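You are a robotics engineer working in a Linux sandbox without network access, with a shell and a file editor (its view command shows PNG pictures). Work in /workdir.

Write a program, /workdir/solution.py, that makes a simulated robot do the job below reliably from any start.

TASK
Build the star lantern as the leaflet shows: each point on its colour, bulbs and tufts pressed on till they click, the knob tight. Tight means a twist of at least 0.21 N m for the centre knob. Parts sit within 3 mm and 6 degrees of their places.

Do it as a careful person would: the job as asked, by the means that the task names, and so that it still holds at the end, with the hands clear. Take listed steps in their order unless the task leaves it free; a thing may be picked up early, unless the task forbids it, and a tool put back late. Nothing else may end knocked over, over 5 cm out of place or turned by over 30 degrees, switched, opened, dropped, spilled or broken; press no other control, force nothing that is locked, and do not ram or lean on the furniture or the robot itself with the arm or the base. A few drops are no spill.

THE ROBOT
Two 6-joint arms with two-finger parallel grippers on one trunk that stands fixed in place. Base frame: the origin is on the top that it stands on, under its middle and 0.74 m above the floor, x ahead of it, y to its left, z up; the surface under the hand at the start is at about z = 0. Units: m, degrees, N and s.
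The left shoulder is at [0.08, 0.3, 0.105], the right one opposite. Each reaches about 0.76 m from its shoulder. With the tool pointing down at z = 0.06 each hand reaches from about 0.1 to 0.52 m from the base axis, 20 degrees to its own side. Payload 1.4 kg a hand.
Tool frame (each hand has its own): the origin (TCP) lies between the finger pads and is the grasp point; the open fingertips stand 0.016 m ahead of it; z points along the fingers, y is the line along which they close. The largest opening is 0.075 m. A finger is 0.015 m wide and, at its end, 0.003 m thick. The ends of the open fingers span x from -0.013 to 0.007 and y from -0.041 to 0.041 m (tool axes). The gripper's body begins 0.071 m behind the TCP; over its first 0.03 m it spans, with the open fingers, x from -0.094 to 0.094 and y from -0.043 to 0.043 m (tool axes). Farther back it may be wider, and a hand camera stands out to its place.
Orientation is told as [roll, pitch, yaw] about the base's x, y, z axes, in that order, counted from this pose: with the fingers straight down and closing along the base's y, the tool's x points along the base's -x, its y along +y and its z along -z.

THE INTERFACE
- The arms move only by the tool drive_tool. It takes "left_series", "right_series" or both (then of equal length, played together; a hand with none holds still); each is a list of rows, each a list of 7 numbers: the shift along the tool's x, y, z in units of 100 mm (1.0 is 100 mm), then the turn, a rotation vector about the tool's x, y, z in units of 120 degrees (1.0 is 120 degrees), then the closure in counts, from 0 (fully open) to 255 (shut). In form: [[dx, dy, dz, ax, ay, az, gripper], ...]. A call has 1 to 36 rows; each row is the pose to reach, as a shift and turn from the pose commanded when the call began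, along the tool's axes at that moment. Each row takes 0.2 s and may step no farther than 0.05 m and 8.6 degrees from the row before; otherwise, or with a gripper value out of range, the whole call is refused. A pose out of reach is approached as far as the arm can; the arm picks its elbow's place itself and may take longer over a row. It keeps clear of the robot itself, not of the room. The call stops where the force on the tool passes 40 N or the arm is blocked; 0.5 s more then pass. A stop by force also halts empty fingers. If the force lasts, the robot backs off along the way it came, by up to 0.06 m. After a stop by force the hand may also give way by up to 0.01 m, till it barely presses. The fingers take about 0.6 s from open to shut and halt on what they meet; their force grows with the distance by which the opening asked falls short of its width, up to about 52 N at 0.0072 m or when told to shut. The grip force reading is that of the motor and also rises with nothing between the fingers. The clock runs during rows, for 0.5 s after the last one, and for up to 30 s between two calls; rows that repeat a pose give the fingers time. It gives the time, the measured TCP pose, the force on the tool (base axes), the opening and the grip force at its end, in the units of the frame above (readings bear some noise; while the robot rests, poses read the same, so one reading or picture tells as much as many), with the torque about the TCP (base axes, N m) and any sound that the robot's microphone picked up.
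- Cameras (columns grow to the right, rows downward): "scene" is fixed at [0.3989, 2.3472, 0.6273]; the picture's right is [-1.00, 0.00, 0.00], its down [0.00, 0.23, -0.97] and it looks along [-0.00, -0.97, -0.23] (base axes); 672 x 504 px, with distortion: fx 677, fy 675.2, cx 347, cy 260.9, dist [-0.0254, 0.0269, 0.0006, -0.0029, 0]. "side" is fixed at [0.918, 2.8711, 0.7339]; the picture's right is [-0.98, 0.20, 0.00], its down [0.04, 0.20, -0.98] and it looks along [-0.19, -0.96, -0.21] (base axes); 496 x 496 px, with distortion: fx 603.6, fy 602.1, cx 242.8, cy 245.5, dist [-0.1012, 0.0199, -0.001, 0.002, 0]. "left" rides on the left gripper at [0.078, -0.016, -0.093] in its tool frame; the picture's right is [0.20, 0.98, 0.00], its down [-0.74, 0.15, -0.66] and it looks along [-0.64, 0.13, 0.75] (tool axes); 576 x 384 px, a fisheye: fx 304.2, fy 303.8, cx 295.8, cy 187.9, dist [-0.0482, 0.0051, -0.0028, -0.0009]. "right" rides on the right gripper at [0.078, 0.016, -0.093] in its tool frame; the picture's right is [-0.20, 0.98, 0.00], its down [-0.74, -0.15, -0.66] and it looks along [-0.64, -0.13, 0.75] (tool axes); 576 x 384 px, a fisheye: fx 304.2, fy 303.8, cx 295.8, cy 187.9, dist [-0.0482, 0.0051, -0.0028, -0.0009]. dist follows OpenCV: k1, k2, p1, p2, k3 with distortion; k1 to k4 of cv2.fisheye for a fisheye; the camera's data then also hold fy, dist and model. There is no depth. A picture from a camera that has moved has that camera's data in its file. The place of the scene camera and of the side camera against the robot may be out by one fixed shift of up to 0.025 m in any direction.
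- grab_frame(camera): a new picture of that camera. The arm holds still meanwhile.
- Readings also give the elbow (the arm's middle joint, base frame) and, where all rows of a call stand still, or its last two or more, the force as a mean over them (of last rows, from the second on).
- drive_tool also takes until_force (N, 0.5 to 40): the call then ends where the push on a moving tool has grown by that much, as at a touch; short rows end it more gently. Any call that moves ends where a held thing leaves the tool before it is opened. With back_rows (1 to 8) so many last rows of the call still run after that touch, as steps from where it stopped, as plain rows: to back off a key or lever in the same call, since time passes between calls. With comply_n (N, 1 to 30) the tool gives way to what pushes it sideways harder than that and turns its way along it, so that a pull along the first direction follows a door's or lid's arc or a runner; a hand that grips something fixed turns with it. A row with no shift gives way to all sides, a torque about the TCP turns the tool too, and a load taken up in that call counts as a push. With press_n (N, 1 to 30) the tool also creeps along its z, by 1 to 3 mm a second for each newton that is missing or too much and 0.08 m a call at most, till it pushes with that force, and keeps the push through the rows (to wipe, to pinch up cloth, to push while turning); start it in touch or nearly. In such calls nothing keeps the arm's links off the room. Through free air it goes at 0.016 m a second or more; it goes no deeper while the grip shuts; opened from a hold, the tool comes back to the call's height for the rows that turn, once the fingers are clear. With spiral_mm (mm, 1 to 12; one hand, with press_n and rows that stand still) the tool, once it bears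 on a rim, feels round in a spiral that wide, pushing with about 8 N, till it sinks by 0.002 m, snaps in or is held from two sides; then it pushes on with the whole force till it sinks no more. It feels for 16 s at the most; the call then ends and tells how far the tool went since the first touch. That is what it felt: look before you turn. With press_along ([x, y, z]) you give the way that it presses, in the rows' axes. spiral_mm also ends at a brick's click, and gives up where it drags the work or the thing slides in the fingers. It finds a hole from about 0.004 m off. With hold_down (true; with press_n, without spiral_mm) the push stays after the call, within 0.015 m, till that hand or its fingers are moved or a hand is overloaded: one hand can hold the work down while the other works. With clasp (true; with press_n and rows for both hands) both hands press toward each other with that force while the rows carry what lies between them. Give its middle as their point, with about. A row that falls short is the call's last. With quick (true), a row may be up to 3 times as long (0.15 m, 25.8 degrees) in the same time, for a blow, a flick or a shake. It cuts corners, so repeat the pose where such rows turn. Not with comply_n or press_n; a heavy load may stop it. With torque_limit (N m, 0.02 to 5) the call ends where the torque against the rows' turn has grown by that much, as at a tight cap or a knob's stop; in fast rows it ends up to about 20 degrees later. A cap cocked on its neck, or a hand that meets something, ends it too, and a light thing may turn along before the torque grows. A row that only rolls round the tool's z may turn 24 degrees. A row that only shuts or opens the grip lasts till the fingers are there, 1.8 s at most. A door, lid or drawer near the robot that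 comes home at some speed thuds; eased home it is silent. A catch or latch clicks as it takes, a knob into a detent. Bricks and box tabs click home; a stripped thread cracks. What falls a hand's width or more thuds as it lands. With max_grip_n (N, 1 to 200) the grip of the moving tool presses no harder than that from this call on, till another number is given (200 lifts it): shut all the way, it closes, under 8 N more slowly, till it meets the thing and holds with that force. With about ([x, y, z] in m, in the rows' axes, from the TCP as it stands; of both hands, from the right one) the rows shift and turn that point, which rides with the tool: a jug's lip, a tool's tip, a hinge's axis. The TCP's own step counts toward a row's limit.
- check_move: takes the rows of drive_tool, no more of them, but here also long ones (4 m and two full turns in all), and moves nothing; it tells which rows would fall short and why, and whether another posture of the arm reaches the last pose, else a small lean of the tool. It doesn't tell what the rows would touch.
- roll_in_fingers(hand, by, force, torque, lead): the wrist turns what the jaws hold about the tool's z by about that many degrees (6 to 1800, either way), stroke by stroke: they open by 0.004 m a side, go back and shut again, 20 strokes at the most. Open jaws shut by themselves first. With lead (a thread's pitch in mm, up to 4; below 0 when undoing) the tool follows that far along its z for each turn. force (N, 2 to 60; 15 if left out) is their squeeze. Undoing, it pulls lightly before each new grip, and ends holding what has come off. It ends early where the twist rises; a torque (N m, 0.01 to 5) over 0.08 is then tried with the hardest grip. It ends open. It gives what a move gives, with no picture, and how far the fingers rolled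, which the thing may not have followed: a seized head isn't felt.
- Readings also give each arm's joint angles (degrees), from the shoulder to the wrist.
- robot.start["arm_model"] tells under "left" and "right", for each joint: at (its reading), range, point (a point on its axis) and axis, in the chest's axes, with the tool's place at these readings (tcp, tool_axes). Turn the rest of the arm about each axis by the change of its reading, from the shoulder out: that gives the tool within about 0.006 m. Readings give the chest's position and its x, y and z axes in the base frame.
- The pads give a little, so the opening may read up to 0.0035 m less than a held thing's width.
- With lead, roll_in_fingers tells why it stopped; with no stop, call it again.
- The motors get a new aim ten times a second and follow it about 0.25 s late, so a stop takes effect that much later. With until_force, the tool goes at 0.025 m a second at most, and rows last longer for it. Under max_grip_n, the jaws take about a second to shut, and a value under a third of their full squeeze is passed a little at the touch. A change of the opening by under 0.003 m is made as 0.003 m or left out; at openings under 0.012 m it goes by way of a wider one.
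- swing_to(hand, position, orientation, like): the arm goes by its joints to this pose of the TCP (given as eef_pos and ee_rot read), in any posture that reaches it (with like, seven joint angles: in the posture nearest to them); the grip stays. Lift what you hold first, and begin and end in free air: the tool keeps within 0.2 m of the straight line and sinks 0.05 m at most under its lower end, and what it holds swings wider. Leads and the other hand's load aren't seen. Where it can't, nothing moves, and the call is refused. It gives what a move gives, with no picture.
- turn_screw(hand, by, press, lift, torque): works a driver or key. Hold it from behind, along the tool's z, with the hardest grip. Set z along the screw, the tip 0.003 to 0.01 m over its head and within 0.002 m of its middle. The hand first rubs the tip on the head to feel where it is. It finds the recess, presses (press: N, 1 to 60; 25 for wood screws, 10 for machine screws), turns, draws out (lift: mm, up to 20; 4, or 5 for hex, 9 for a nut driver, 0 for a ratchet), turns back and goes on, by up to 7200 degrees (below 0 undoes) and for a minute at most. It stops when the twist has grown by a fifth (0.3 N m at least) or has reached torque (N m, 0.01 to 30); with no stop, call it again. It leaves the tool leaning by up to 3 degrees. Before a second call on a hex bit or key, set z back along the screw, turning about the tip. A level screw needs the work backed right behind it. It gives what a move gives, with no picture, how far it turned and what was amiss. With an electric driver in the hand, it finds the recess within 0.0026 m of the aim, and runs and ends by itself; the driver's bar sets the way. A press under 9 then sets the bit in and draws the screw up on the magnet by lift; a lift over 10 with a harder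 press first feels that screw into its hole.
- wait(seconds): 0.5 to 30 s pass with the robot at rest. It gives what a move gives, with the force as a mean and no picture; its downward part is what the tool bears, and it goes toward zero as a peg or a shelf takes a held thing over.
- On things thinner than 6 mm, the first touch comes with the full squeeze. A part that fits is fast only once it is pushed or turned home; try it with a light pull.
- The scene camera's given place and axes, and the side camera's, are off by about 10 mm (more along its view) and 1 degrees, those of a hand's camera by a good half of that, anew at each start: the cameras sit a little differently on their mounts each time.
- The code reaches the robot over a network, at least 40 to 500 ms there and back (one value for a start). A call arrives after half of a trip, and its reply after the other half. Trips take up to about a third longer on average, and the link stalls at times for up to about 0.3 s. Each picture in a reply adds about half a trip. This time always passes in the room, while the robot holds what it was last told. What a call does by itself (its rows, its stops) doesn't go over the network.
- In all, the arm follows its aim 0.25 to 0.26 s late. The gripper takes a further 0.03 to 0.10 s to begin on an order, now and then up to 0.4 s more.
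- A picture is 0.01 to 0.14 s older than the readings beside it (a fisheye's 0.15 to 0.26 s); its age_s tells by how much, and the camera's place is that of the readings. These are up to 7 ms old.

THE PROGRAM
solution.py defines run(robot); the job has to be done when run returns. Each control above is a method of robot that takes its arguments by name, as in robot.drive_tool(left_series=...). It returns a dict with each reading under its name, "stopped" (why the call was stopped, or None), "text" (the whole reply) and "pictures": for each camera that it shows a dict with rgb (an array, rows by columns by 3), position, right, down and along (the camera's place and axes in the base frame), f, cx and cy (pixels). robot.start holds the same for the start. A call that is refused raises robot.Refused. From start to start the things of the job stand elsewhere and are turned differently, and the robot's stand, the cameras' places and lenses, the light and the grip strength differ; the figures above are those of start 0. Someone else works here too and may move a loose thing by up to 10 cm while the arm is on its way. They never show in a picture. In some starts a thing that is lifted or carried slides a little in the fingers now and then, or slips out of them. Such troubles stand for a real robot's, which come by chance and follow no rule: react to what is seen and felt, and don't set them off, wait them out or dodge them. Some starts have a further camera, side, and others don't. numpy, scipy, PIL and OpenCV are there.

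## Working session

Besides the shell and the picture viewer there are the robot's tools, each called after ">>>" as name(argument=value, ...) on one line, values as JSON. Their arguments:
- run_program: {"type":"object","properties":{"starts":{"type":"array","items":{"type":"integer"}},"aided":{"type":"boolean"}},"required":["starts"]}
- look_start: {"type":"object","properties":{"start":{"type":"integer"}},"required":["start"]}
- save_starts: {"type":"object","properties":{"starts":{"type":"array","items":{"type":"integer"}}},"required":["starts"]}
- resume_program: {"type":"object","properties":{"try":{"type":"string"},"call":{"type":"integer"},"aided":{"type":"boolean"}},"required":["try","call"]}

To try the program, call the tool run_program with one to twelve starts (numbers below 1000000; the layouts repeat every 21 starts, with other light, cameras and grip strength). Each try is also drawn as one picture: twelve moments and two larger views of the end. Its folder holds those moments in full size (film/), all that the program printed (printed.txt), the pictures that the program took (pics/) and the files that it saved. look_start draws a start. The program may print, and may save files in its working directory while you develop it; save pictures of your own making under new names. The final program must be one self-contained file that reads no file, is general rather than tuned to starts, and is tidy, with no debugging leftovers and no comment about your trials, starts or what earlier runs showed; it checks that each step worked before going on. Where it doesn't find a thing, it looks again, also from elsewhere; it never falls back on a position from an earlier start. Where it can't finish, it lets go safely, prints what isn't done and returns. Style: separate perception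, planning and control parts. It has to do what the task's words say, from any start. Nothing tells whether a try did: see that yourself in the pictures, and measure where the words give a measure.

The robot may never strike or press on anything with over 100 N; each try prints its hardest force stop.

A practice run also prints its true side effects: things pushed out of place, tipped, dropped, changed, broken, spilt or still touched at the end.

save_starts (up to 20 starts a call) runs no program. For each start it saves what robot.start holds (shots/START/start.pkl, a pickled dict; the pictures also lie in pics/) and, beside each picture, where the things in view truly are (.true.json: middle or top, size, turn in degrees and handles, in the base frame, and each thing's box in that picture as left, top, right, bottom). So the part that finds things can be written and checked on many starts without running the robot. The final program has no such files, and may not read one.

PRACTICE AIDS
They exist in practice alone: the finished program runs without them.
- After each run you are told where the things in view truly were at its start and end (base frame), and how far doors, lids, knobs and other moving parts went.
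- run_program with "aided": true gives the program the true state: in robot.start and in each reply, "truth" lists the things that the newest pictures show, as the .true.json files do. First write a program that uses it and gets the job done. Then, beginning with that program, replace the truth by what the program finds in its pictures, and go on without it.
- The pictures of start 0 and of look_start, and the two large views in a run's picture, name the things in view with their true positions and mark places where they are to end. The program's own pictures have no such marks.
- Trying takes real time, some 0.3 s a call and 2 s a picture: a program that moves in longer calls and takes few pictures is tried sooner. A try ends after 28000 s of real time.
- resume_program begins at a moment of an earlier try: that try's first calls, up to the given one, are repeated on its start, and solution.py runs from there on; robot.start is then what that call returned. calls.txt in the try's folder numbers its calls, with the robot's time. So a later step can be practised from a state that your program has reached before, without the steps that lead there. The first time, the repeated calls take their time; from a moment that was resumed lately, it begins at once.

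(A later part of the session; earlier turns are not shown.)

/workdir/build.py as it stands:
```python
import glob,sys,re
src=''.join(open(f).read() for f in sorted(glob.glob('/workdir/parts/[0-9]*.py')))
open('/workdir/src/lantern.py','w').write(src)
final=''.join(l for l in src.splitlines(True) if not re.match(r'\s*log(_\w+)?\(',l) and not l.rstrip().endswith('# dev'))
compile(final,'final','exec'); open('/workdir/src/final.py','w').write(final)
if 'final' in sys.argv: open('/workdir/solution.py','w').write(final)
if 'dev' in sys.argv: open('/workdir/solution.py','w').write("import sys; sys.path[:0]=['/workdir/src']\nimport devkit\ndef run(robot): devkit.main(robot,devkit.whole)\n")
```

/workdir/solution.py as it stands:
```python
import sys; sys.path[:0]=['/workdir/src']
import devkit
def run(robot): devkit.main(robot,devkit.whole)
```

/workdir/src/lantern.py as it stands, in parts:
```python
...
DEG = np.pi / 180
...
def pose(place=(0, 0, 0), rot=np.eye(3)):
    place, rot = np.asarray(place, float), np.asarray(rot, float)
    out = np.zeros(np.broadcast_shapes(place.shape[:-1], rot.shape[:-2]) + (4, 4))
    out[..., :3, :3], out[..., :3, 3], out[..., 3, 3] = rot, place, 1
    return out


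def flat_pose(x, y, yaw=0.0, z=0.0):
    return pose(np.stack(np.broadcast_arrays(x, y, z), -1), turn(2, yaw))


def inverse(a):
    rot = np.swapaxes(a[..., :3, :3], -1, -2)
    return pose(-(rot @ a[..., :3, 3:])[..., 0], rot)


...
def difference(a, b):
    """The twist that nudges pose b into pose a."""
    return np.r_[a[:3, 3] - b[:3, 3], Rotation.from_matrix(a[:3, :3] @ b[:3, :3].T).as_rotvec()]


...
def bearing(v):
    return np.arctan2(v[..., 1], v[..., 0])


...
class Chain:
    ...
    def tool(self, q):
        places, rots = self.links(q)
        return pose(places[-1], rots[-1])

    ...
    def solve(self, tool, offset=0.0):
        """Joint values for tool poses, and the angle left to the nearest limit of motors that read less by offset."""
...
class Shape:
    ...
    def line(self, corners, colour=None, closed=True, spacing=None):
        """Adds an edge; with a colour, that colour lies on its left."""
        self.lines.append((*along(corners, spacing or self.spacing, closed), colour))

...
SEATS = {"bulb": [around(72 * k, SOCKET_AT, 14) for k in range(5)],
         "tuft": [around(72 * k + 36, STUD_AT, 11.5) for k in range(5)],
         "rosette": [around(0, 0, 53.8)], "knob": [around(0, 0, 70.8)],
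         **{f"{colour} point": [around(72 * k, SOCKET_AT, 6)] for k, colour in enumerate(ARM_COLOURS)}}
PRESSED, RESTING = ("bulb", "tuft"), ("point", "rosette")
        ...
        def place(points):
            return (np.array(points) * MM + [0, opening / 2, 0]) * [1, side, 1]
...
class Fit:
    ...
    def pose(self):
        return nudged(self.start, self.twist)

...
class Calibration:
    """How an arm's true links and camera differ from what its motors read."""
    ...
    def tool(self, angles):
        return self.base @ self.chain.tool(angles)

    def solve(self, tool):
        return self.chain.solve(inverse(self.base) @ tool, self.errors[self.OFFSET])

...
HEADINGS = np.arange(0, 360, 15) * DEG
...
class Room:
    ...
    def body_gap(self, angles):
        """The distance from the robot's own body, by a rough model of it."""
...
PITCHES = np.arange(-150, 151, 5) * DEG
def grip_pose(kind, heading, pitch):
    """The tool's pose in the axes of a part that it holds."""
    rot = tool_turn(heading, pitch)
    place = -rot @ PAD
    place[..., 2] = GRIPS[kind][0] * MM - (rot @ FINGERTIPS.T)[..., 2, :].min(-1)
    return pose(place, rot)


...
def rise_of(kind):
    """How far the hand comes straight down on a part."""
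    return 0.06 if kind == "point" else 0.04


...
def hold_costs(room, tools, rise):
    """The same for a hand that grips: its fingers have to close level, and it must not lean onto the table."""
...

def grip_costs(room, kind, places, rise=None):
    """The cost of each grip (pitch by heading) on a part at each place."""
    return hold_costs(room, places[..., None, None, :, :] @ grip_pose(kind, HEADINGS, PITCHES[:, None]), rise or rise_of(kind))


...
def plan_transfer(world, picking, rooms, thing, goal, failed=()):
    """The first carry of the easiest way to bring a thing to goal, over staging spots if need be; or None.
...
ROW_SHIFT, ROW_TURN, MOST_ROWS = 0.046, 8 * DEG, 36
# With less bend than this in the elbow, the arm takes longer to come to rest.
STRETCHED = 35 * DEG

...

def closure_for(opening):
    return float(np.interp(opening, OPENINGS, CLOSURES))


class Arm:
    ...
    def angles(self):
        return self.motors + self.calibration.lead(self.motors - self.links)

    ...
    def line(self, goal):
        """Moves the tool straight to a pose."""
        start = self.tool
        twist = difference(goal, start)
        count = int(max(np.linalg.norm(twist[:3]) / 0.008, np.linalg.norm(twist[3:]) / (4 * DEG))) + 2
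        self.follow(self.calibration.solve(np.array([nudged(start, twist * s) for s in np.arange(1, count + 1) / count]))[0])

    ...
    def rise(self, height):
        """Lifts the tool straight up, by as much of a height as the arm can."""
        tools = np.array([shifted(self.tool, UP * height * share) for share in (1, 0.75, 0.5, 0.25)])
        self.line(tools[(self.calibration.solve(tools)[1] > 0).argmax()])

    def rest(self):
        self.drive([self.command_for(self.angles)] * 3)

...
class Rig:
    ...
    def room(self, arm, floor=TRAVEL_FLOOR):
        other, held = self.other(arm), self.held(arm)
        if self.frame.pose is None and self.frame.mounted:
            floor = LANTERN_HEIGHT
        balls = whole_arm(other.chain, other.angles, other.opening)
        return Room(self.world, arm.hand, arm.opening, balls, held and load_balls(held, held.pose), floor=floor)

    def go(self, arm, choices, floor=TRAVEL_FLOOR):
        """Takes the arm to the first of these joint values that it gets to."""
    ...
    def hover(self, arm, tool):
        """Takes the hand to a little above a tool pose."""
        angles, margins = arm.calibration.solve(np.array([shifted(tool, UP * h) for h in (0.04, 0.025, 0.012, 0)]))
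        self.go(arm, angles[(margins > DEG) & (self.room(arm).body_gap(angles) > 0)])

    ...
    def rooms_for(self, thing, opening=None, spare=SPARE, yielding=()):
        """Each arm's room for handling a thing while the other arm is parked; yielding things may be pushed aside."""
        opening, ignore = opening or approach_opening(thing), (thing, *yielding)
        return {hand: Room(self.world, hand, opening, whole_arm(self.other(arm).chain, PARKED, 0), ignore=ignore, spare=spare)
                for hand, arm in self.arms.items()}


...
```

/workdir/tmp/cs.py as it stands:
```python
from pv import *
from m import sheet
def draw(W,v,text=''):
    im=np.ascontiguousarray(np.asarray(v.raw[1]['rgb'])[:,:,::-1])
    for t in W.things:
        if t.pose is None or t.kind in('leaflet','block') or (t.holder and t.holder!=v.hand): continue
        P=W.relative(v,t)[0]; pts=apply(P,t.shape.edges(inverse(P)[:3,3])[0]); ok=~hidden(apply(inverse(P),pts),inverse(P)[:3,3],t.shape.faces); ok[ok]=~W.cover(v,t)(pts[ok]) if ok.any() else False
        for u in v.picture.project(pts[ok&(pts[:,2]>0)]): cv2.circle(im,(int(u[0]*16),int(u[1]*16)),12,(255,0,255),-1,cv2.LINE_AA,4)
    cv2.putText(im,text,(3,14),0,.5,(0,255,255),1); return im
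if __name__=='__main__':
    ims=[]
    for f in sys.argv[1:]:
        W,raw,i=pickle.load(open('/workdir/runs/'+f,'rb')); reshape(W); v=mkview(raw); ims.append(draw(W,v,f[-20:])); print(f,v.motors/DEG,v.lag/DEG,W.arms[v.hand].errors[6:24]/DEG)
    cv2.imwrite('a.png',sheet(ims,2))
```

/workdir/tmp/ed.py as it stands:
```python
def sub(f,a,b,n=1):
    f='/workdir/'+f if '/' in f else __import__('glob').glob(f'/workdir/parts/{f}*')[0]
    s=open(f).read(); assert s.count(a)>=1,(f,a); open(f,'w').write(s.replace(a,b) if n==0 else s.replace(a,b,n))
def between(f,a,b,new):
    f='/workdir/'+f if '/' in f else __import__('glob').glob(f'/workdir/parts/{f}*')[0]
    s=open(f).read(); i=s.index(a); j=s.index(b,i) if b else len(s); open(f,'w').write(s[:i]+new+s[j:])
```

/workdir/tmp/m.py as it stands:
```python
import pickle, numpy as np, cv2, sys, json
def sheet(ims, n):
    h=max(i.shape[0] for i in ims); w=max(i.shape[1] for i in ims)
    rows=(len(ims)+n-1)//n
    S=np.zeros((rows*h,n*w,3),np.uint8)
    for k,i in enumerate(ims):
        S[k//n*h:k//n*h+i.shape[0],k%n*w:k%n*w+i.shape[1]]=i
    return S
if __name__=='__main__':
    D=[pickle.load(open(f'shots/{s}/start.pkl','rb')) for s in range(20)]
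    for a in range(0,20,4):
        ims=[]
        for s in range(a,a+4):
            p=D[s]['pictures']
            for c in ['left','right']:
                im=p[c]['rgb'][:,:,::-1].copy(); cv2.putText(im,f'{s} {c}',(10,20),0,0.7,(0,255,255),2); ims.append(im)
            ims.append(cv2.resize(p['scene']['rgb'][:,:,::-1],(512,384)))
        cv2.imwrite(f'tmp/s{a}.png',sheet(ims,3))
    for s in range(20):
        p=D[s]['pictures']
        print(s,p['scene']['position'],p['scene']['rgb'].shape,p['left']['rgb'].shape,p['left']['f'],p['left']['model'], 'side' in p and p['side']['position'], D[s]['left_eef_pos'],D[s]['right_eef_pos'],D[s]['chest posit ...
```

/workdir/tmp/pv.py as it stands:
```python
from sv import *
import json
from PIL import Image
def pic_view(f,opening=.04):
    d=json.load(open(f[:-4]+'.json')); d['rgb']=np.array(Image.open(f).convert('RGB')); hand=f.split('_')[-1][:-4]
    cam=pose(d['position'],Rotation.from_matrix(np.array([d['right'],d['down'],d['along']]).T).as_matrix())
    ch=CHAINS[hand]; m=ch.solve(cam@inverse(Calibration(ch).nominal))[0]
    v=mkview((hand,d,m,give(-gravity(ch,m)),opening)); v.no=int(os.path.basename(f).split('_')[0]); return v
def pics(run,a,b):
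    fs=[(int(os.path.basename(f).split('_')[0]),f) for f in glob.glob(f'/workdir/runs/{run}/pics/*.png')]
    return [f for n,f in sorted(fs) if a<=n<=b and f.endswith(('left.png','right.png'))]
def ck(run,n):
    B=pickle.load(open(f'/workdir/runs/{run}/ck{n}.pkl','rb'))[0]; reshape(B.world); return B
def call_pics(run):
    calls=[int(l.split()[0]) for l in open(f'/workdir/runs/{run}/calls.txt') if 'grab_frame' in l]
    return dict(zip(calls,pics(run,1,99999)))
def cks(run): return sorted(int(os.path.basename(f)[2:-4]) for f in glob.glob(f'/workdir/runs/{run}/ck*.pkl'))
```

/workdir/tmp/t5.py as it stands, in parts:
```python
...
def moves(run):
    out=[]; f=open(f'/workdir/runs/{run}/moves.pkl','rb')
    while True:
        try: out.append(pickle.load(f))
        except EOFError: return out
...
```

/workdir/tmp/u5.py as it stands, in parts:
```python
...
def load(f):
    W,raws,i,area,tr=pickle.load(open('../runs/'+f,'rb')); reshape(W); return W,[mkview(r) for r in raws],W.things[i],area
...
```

View /workdir/tmp/a.png

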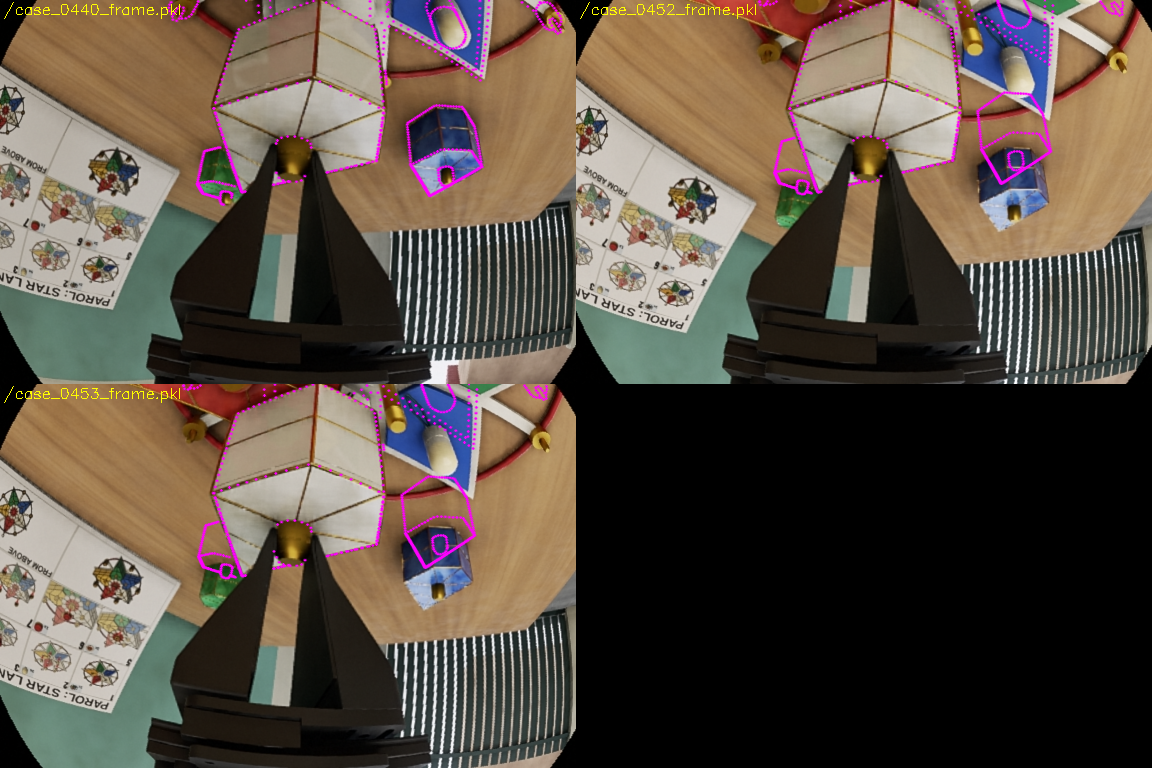

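```bash
cd /workdir/tmp; cat > u9.py <<'E'
from cs import *
for n in (440,441,452,453):
    W,raw,i=pickle.load(open(f'/workdir/runs/052_start240/case_{n:04d}_frame.pkl','rb')); h,d,m,l,o=raw
    cam=pose(d['position'],Rotation.from_matrix(np.array([d['right'],d['down'],d['along']]).T).as_matrix())
    ch=CHAINS[h]; print(n,d.get('age_s'),m/DEG,ch.solve(cam@inverse(Calibration(ch).nominal))[0]/DEG, difference(cam,ch.tool(m)@Calibration(ch).nominal)*SHOW6)
f=open('/workdir/runs/052_start240/moves.pkl','rb')
while True:
    try: r=pickle.load(f)
    except EOFError: break
    if 436<=r[0]<=464 or 1075<=r[0]<=1090: print(r[0],r[3],'target',r[5]/DEG,'got',r[6]/DEG,'cmd',r[8]/DEG,'mot',r[9]/DEG)
E
python u9.py
```

```text
440 0.238 [-19.67  46.83  38.24  62.52   9.42  12.65] [-19.74  47.61  36.58  63.44   9.35  12.61] [ 0.77 -0.83  1.04  0.05  0.04 -0.  ]
441 0.229 [-19.67  46.83  38.24  62.52   9.42  12.65] [-19.75  47.56  36.67  63.4    9.35  12.61] [ 0.67 -0.83  1.04  0.05  0.04 -0.01]
452 0.249 [-19.5   54.21  19.11  75.32   9.1   12.52] [-19.57  56.97  13.76  78.4    9.06  12.51] [ 0.29 -0.58  0.09  0.2   0.46 -0.04]
453 0.227 [-19.5   54.21  19.11  75.32   9.1   12.52] [-19.56  58.57  13.76  80.11   9.07  12.52] [ -3.51   0.82 -10.61   1.3    3.56  -0.04]
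437 travel target [-19.11  50.08  32.66  70.72   9.64  16.26] got [-18.69  50.32  34.73  69.68   9.41  16.11] cmd [-18.55  50.1   31.15  68.01  10.48  13.38] mot [-18.52  49.08  34.2   66.25   9.36  12.54]
439 line target [-19.38  48.42  38.6   66.4    9.52  16.43] got [-19.42  48.38  38.69  66.14   9.45  16.22] cmd [-19.99  44.56  39.01  61.4   10.46  13.56] mot [-19.67  46.83  38.24  62.52   9.42  12.65]
443 line target [-19.42  48.88  36.89  67.53   9.47  16.24] got [-19.42  48.83  36.68  68.06   9.47  16.24] cmd [-19.47  48.86  35.35  64.73   9.35  12.57] mot [-19.53  47.56  36.18  64.53   9.28  12.61]
444 travel target [  4.58  20.17  76.55  58.65  42.91 -75.53] got [  4.85  20.26  75.53  59.74  42.53 -74.79] cmd [  5.08  17.1   76.98  53.79  42.   -80.05] mot [  5.03  18.95  75.11  56.17  42.54 -78.6 ]
446 travel target [-6.37 16.74 70.76 83.43 11.74 65.5 ] got [-6.23 17.06 70.42 83.83 11.49 65.16] cmd [-6.94 13.94 69.3  80.82 10.65 62.63] mot [-6.45 15.81 69.96 80.52 11.21 61.59]
448 travel target [-36.97  18.09  72.03  56.31  -5.82 -46.39] got [-36.57  18.1   72.42  56.95  -5.62 -46.07] cmd [-37.55  17.96  72.5   51.26  -7.11 -50.91] mot [-36.79  17.    71.99  53.31  -6.11 -49.85]
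450 travel target [  0. -35. 105.  70.   0.   0.] got [  0.07 -34.81 104.32  70.98   0.33   0.1 ] cmd [  0.53 -36.15 105.45  67.22   0.81  -2.95] mot [  0.24 -35.6  103.9   67.39   0.21  -3.48]
451 travel target [-19.25  53.87  22.2   77.27   9.18  16.21] got [-19.28  55.59  19.53  78.85   9.15  16.09] cmd [-19.82  53.88  20.73  74.52  10.08  13.34] mot [-19.5   54.21  19.11  75.32   9.1   12.52]
459 travel target [-19.27  51.63  26.64  74.67   9.2   16.46] got [-19.26  49.18  28.84  73.48   9.    16.59] cmd [-19.29  47.82  27.08  69.75   8.06  13.61] mot [-19.22  47.77  28.38  69.91   8.66  13.04]
461 line target [-19.26  48.74  38.2   65.8    9.33  16.68] got [-19.27  49.67  38.7   65.47   9.46  16.79] cmd [-19.29  48.73  38.65  60.86  10.23  13.84] mot [-19.33  48.34  38.28  61.9    9.41  13.24]
463 line target [-19.23  44.18  55.94  52.52   9.59  17.07] got [-19.3   44.41  56.07  52.35   9.64  17.07] cmd [-18.63  40.4   56.46  47.6   10.46  14.2 ] mot [-19.18  42.89  55.68  48.75   9.59  13.52]
1076 line target [-41.51  -9.13 131.58  13.72   4.19   1.27] got [-41.42  -9.14 131.71  13.82   4.27   1.31] cmd [-41.04 -11.26 130.16  10.86   4.7   -1.6 ] mot [-41.3  -10.19 131.37  10.11   4.15  -2.26]
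1078 travel target [-22.92  64.46  25.48  59.25 -31.74 -40.98] got [-22.86  65.26  21.5   58.49 -32.02 -41.11] cmd [-22.43  64.56  24.08  56.44 -33.34 -45.5 ] mot [-22.74  63.93  21.23  54.86 -32.61 -44.89]
1084 line target [-22.75  67.16  13.76  74.56 -32.35 -40.98] got [-22.75  62.32  26.12  67.45 -32.29 -41.02] cmd [-22.28  63.13  13.37  71.77 -32.92 -43.84] mot [-22.64  61.03  25.55  64.59 -32.84 -44.58]
1085 travel target [-22.92  64.46  25.48  59.25 -31.74 -40.98] got [-22.86  64.17  25.64  57.87 -31.7  -40.82] cmd [-23.54  64.57  24.09  54.4  -31.53 -43.84] mot [-23.12  62.9   25.3   54.18 -32.18 -44.38]
1088 travel target [-22.28  28.87  61.97  80.29   5.52   2.95] got [-22.37  28.35  62.47  80.1    5.37   3.02] cmd [-21.82  25.72  62.53  77.63   6.05   0.1 ] mot [-22.25  27.03  62.17  76.64   5.26  -0.54]
1090 travel target [-22.72  65.85  22.56  61.15 -31.51 -41.03] got [-22.65  64.78  25.53  59.47 -31.41 -41.02] cmd [-22.26  65.95  21.16  58.31 -33.07 -45.55] mot [-22.7   63.51  25.14  55.91 -32.   -44.78]
```

```bash
cd /workdir/tmp; python - <<'E'
from ed import *
sub('60','''        self.line(tools[(self.calibration.solve(tools)[1] > 0).argmax()])''','''        self.line(tools[at_ease(self.calibration.solve(tools)[1])[0]])''')
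sub('60','''def closure_for(opening):''','''def at_ease(margins):
    """The indices of postures in their order, except that those close to a limit come last."""
    return np.argsort(-np.minimum(margins, 2.5 * DEG), kind="stable")


def closure_for(opening):''')
sub('65','''        self.go(arm, angles[(margins > DEG) & (self.room(arm).body_gap(angles) > 0)])''','''        able = (margins > DEG) & (self.room(arm).body_gap(angles) > 0)
        self.go(arm, angles[able][at_ease(margins[able])])''')
E
grep -n "rise(" ../parts/*; cat > u10.py <<'E'
from cs import *
# how do rises fare near joint limits
import collections
for d in sorted(glob.glob('/workdir/runs/052*')):
    f=open(d+'/moves.pkl','rb'); R=[]
    while True:
        try: R.append(pickle.load(f))
        except EOFError: break
    n=0; out=[]
    for r in R:
        if r[3]=='line':
            ch=CHAINS[r[1]]; a,b=ch.tool(r[4]),ch.tool(r[5]); dz=b[2,3]-a[2,3]
            if dz>.01 and np.hypot(*(a-b)[:2,3])<.003:
                n+=1; m0=ch.solve(a)[1]; m1=ch.solve(b)[1]
                if m1<2.5*DEG: out.append(f'{r[0]}:{dz*1000:.0f}mm {m0/DEG:.1f}>{m1/DEG:.1f} q3 {r[5][2]/DEG:.0f}')
    print(d[-3:],n,out)
E
python u10.py
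```

```text
../parts/60_control.py:214:    def rise(self, height):
../parts/68_skills.py:70:        arm.rise(0.06)
../parts/68_skills.py:79:        arm.rise(0.045)
../parts/68_skills.py:106:        arm.rise(0.045)
../parts/68_skills.py:126:        arm.rise(0.04)
../parts/68_skills.py:141:        arm.rise(0.06)
../parts/68_skills.py:289:            arm.rise(np.clip(0.13 - arm.tool[2, 3], 0.005, 0.07))
232 46 ['249:45mm 9.6>2.3 q3 24']
233 41 []
236 37 []
240 45 []
245 38 []
247 43 ['1046:45mm 8.6>1.9 q3 22']
250 45 []
261 57 []
```

```bash
cd /workdir/tmp; python - <<'E'
from ed import *
sub('60','''        self.line(tools[at_ease(self.calibration.solve(tools)[1])[0]])''','''        angles, margins = self.calibration.solve(tools)
        self.line(tools[np.lexsort((straightness(angles), margins <= 0))[0]])''')
between('60','def at_ease(','def closure_for(','''def straightness(angles):
    """By how much the elbow is too straight for the arm to stand still."""
    return np.maximum(STRAIGHT - angles[:, 2], 0)


''')
sub('60','''# With less bend than this in the elbow, the arm takes longer to come to rest.
STRETCHED = 35 * DEG''','''# Elbow angles under which the arm takes longer to come to rest, and under which it sways.
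STRETCHED, STRAIGHT = 35 * DEG, 25 * DEG''')
sub('65','''        able = (margins > DEG) & (self.room(arm).body_gap(angles) > 0)
        self.go(arm, angles[able][at_ease(margins[able])])''','''        angles = angles[(margins > DEG) & (self.room(arm).body_gap(angles) > 0)]
        self.go(arm, angles[np.argsort(straightness(angles), kind="stable")])''')
E
cd ..; python build.py dev; grep -n -A75 "held thing left" runs/052_start261/log.txt | grep -v "good1\|trim" | cut -c1-190 | head -60;  grep "^ *\(==\|!!\|TRUTH\|find\|set down\)" runs/052_start261/log.txt | sed -n 20,75p | cut -c1-150
```

```text
576:  STOP stopped in row 11 (left hand): the held thing left the tool; the commanded pose is now the measured one 
577:  !! TROUBLE stopped in row 11 (left hand): the held thing left the tool; the commanded pose is now the measured one @536
597-  !! knocked away [] @546
598-   find blue point 4 views [array([362.,   1.,  32.,  90.])] True [0.07 0.05 0.04] 16s
610-   find blue point 4 views [array([361.,   2.,  32.,  90.])] True [0.1  0.06 0.  ] 21s
611-  seat point [-205.82 -185.56   26.26  -69.19   66.93  -62.35]
612-  == blue point left cost 13.20 pitch 115 [0.36 0.  ] [ 0.32 -0.01] @556
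626-   fit #562 blue point good0 m0.66 t0.90 n204 [-0.34 -0.06  0.12 -0.97 -0.08  0.36]
627-  miss 6.21 
634-   fit #566 blue point good0 m0.43 t0.87 n235 [ 0.27 -0.27  0.4   0.51  0.03 -0.16]
635-  miss 0.29 
639-   fit #569 blue point good0 m0.36 t0.83 n284 [ 0.31 -0.6   0.53  0.21  0.52 -0.14]
640-  grip off [ 1.25 -0.46  1.1  -0.77  0.74  0.14] 
641-  opening 0.0000 37.90 
642-  !! TROUBLE the fingers did not close on the blue point @571
  == bulb left cost 1.90 pitch 10 [0.18 0.19]  @241
  == bulb left cost 1.90 pitch 25 [0.27 0.17]  @275
  == bulb left cost 2.60 pitch 5 [0.14 0.2 ]  @306
  == yellow point left cost 2.20 pitch 20 [ 0.3  -0.05]  @342
  == draw left [ 0.75 -0.  ] [-135.    0.    0.] @385
  == red point left cost 6.90 pitch 50 [0.62 0.  ] [ 0.28 -0.04] @396
  set down [-1.19  3.69  1.    0.91  0.38  0.29] 
  == red point left cost 1.10 pitch 20 [ 0.28 -0.04]  @419
  == white point left cost 1.10 pitch 30 [ 0.18 -0.05]  @459
  == blue point left cost 10.40 pitch 65 [0.74 0.17] [ 0.37 -0.04] @503
  set down [-1.41  0.66 -0.18  0.59  0.45 -0.11] 
  == blue point left cost 1.20 pitch 30 [ 0.37 -0.04]  @523
  !! TROUBLE stopped in row 11 (left hand): the held thing left the tool; the commanded pose is now the measured one @536
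  !! knocked away [] @546
   find blue point 4 views [array([362.,   1.,  32.,  90.])] True [0.07 0.05 0.04] 16s
   find blue point 4 views [array([361.,   2.,  32.,  90.])] True [0.1  0.06 0.  ] 21s
  == blue point left cost 13.20 pitch 115 [0.36 0.  ] [ 0.32 -0.01] @556
  !! TROUBLE the fingers did not close on the blue point @571
  !! knocked away [] @581
   find blue point 4 views [] False [-0.02 -0.03 -0.04] 29s
  !! knocked away [] @589
   find blue point 8 views [array([347.,  -3.,  33.,  90.])] True [0.06 0.06 0.03] 26s
   find blue point 4 views [array([347.,  -3.,  33.,  90.])] True [0.12 0.07 0.06] 19s
  == blue point left cost 12.40 pitch 125 [ 0.35 -0.  ] [ 0.22 -0.05] @599
  !! TROUBLE the blue point is not where it was @612
  !! knocked away [] @622
   find blue point 4 views [] False [-0.05 -0.07 -0.07] 19s
  !! knocked away [] @631
   find blue point 8 views [] False [-0.04 -0.11 -0.14] 34s
  !! knocked away [] @656
   find blue point 12 views [array([378.,   3.,  32.,  90.])] True [0.09 0.07 0.03] 13s
   find blue point 4 views [array([332., -11.,  33.,  90.])] True [0.07 0.02 0.  ] 16s
  == blue point left cost 10.80 pitch 105 [ 0.33 -0.01] [ 0.22 -0.05] @665
  !! TROUBLE the blue point is not where it was @680
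  !! knocked away [] @690
   find blue point 4 views [array([327., -13.,  31.,  90.])] True [ 0.05  0.01 -0.05] 10s
   find blue point 4 views [array([326., -13.,  33.,  90.])] True [0.11 0.06 0.03] 20s
  == blue point left cost 10.50 pitch 105 [ 0.33 -0.01] [ 0.22 -0.05] @701
  set down [-1.    2.26  1.42  0.91  0.61  0.26] 
  == blue point right cost 7.60 pitch 60 [ 0.22 -0.05] [ 0.28 -0.04] @726
  set down [ 2.69  1.43  0.91 -0.27 -0.04 -0.07] 
  == blue point left cost 1.80 pitch 40 [ 0.28 -0.04]  @752
  == draw right [ 0.75 -0.11] [-90.  15.   0.] @801
  == green point right cost 6.50 pitch 55 [ 0.66 -0.1 ] [ 0.28 -0.04] @811
  set down [ 2.52  1.42  0.43 -0.03  0.05 -0.22] 
  == green point left cost 0.30 pitch 20 [ 0.28 -0.04]  @844
  == rosette left cost 1.00 pitch 20 [ 0.05 -0.13]  @880
  == knob left cost 3.50 pitch 20 [0.06 0.15]  @910
  == tighten left [ 40.  60. 150.] @1004
  == tuft left cost 0.80 pitch 15 [0.13 0.06]  @1231
  == tuft left cost 1.20 pitch 25 [0.26 0.09]  @1262
  == tuft left cost 1.20 pitch 25 [0.21 0.05]  @1294
  == tuft left cost 0.70 pitch 15 [0.31 0.05]  @1342
  !! TROUBLE the tuft is out of reach @1379
  == slide left [0.5  0.17] [  0.  -62.5   0. ] @1381
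   find frame 1 views  True [0.15] 1s
```

```bash
cd /workdir/tmp; ls ../runs/052_start261/case_0[56]*blue* | tr '\n' ' '; sed -n '612,642p' ../runs/052_start261/log.txt | cut -c1-120; python cs.py 052_start261/case_0562_bluepoint.pkl 052_start261/case_0566_bluepoint.pkl 052_start261/case_0569_bluepoint.pkl 052_start261/case_0611_bluepoint.pkl 052_start261/case_0612_bluepoint.pkl 052_start261/case_0679_bluepoint.pkl >/dev/null
```

```text
../runs/052_start261/case_0562_bluepoint.pkl ../runs/052_start261/case_0566_bluepoint.pkl ../runs/052_start261/case_0569_bluepoint.pkl ../runs/052_start261/case_0605_bluepoint.pkl ../runs/052_start261/case_0611_bluepoint.pkl ../runs/052_start261/case_0612_bluepoint.pkl ../runs/052_start261/case_0676_bluepoint.pkl ../runs/052_start261/case_0677_bluepoint.pkl ../runs/052_start261/case_0679_bluepoint.pkl ../runs/052_start261/case_0680_bluepoint.pkl   == blue point left cost 13.20 pitch 115 [0.36 0.  ] [ 0.32 -0.01] @556
   fit #558 frame good1 m0.81 t0.73 n288 [ 0.14 -0.15 -0.39  0.03  0.04 -0.02]
   fit #558 yellow point good1 m0.88 t0.69 n198 [-0.7   0.32  0.12 -0.21  0.07  0.09]
   fit #558 red point good1 m0.89 t0.82 n210 [-0.91  0.15 -2.49 -0.66  0.67  0.06]
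   fit #558 white point good1 m0.88 t0.60 n164 [-0.94  0.19 -1.33 -0.01 -0.23 -0.05]
   fit #558 blue point good1 m0.96 t0.80 n79 [-0.95  0.33  1.69  0.13  0.74 -0.  ]
   fit #560 frame good1 m0.85 t0.79 n252 [0.87 0.3  0.15 0.01 0.04 0.08]
   fit #560 yellow point good1 m0.91 t0.66 n157 [-0.5   0.22  0.3  -0.04  0.17 -0.01]
   fit #560 red point good1 m0.82 t0.66 n193 [-0.83  0.08 -1.75 -0.75  0.52 -0.3 ]
   fit #560 white point good1 m0.84 t0.63 n141 [-0.65 -0.24 -0.3   0.24 -0.43  0.02]
   fit #560 blue point good1 m0.80 t0.63 n129 [ 0.35  0.2  -0.28 -0.26  0.14  0.43]
   fit #562 frame good1 m0.84 t0.88 n109 [ 0.23 -0.31 -0.21  0.04  0.02  0.02]
   fit #562 yellow point good1 m0.95 t0.71 n155 [ 0.21 -0.13  0.26  0.19  0.05  0.43]
   fit #562 red point good1 m0.72 t0.81 n117 [-0.21 -0.88  0.83 -0.25  0.34 -0.61]
   fit #562 blue point good0 m0.66 t0.90 n204 [-0.34 -0.06  0.12 -0.97 -0.08  0.36]
  miss 6.21 
    trim [0.42 1.99 0.  ] [ 0.01 -0.15  0.36  0.09  1.35  0.05] [-0.25  0.    0.    0.    0.11  0.19  0.   -0.25 -0.17] 
    trim [0.   0.67 0.  ] [ 0.02 -0.05  0.15 -0.    0.92  0.  ] [-0.36  0.    0.    0.    0.11  0.12  0.   -0.25 -0.17] 
    trim [-0.14 -0.2   0.  ] [ 0.   -0.01 -0.13  0.06 -0.23 -0.  ] [-0.27  0.    0.    0.    0.11  0.12  0.   -0.29 -0.1
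   fit #566 frame good1 m0.88 t0.76 n113 [0.3  0.19 0.07 0.   0.02 0.01]
   fit #566 yellow point good1 m0.94 t0.72 n174 [ 0.22  0.5   0.53  0.05 -0.05  0.32]
   fit #566 red point good1 m0.77 t0.87 n107 [ 0.11 -0.32 -0.02 -0.11  0.01 -0.39]
   fit #566 blue point good0 m0.43 t0.87 n235 [ 0.27 -0.27  0.4   0.51  0.03 -0.16]
  miss 0.29 
   fit #569 frame good1 m0.78 t0.48 n107 [-0.27 -0.31 -0.04  0.   -0.01 -0.02]
   fit #569 yellow point good1 m0.93 t0.73 n135 [-0.21 -0.56  0.52  0.05  0.12  0.33]
   fit #569 red point good1 m0.78 t0.86 n101 [ 0.44 -0.99  1.03  0.03  0.02 -0.22]
   fit #569 blue point good0 m0.36 t0.83 n284 [ 0.31 -0.6   0.53  0.21  0.52 -0.14]
  grip off [ 1.25 -0.46  1.1  -0.77  0.74  0.14] 
  opening 0.0000 37.90 
  !! TROUBLE the fingers did not close on the blue point @571
```

View /workdir/tmp/a.png

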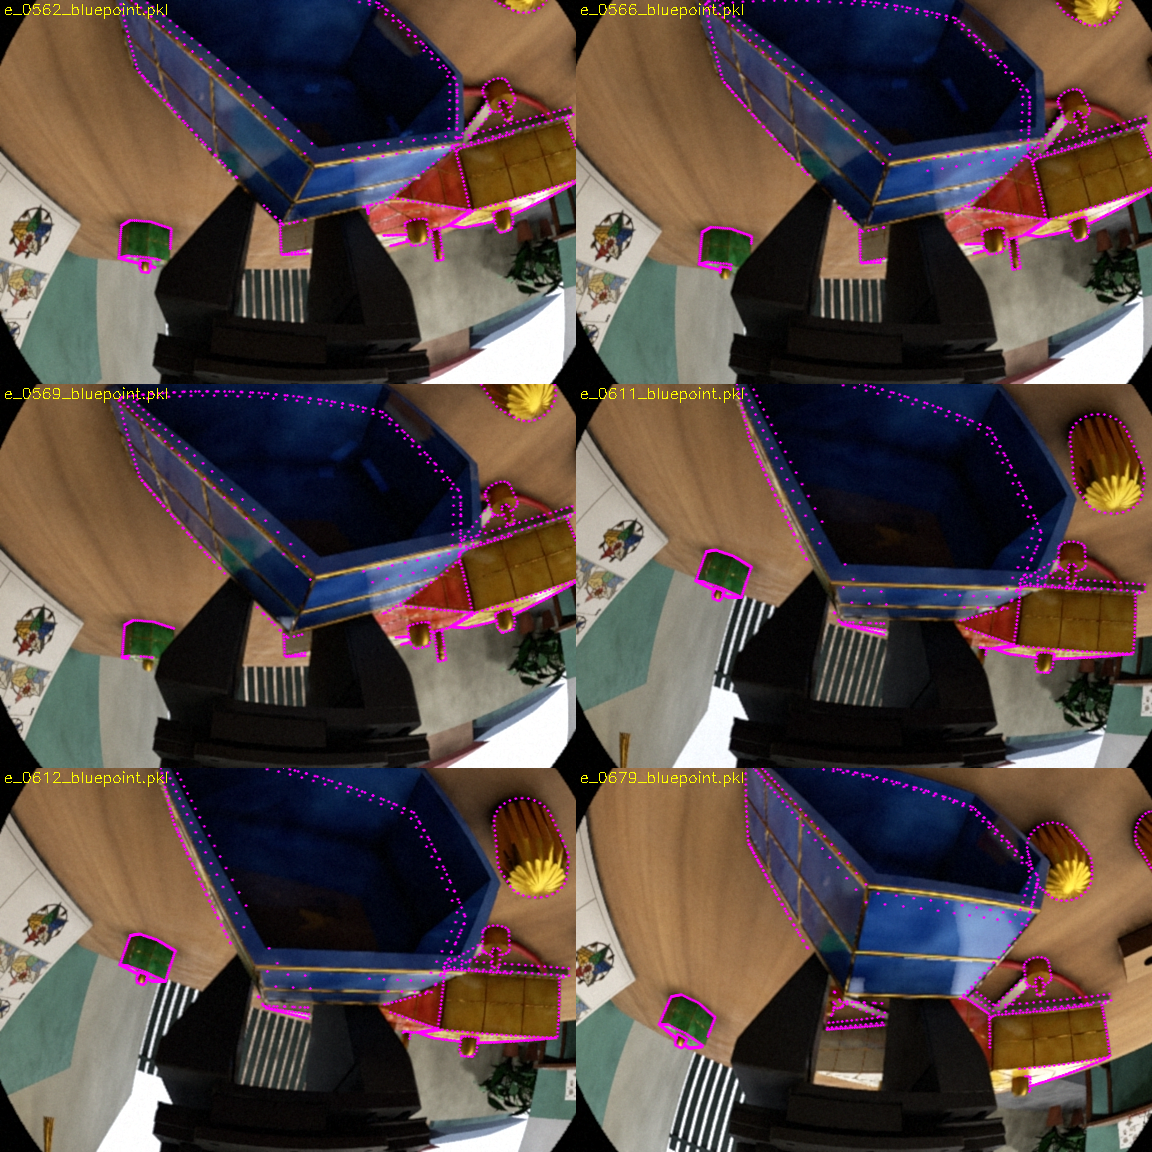

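```bash
cd /workdir/tmp; python - <<'E'
from ed import *
sub('55','''def grip_costs(room, kind, places, rise=None):
    """The cost of each grip (pitch by heading) on a part at each place."""
    return hold_costs(room, places[..., None, None, :, :] @ grip_pose(kind, HEADINGS, PITCHES[:, None]), rise or rise_of(kind))
''','''def fouling(kind):
    """Extra costs, by pitch, of grips in which the fingers lean into the broad top round a part's handle."""
    return (kind in RESTING) * ((PITCHES - PITCHES.clip(-45 * DEG, 90 * DEG)) / (2.5 * DEG)) ** 2


def grip_costs(room, kind, places, rise=None):
    """The cost of each grip (pitch by heading) on a part at each place."""
    tools = places[..., None, None, :, :] @ grip_pose(kind, HEADINGS, PITCHES[:, None])
    return hold_costs(room, tools, rise or rise_of(kind)) + fouling(kind)[:, None]
''')
E
cd ..; python build.py dev; cd tmp; cat > u11.py <<'E'
from cs import *
import time
run='052_start261'; c=[n for n in cks(run) if n<=503][-1]; B=ck(run,c); W=B.world
pt=[t for t in W.things if t.name=='blue point'][0]; goal=B.frame.pose@SEATS['blue point'][0]
rng=np.random.default_rng(1)
for k in range(14):
    rest=[r for r in pt.shape.rests if abs(r[2,2])<.5][rng.integers(5)]
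    xy=[(.36,0),(.45,-.08),(.3,-.1),(.55,-.08)][k%4]; yaw=rng.uniform(0,6.28)
    pt.pose=flat_pose(*xy,yaw)@rest; out=[]; t0=time.time()
    for i in range(4):
        rooms=B.rig.rooms_for(pt); p=plan_transfer(W,rooms,rooms,pt,goal)
        if p is None: out.append('NONE'); break
        out.append(f'{p.hand} {p.pitch/DEG:.0f} c{p.cost:.1f}')
        if p.staging is None: break
        pt.pose=p.staging
    print(xy,'handle',round(bearing((flat_pose(*xy,yaw)@rest)[:3,2])/DEG),out,f'{time.time()-t0:.0f}s')
E
python u11.py
```

```text
(0.36, 0) handle -18 ['left 100 c44.3', 'right -40 c8.3', 'left 30 c1.1'] 18s
(0.45, -0.08) handle 52 ['right 110 c140.2', 'left -35 c8.8', 'left 30 c1.7'] 19s
(0.3, -0.1) handle 112 ['right 90 c8.3', 'left 55 c5.2'] 28s
(0.55, -0.08) handle 152 ['left -35 c8.3', 'left 30 c1.3'] 14s
(0.36, 0) handle 147 ['right 60 c8.1', 'left 30 c1.3'] 13s
(0.45, -0.08) handle -162 ['left 55 c5.0'] 13s
(0.3, -0.1) handle -89 ['right 85 c11.9', 'right 60 c7.5', 'left 30 c1.0'] 25s
(0.55, -0.08) handle -166 ['right -35 c8.3', 'left 30 c1.2'] 13s
(0.36, 0) handle -76 ['right 90 c9.5', 'left 55 c5.2'] 26s
(0.45, -0.08) handle 109 ['left -35 c9.0', 'left 30 c1.8'] 15s
(0.3, -0.1) handle 48 ['left 60 c8.7', 'left 30 c1.8'] 14s
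(0.55, -0.08) handle 145 ['left -35 c8.8', 'left 30 c1.7'] 11s
(0.36, 0) handle 94 ['left -40 c10.0', 'left 30 c1.3'] 14s
(0.45, -0.08) handle -90 ['right 65 c8.8', 'left 30 c1.6'] 14s
```

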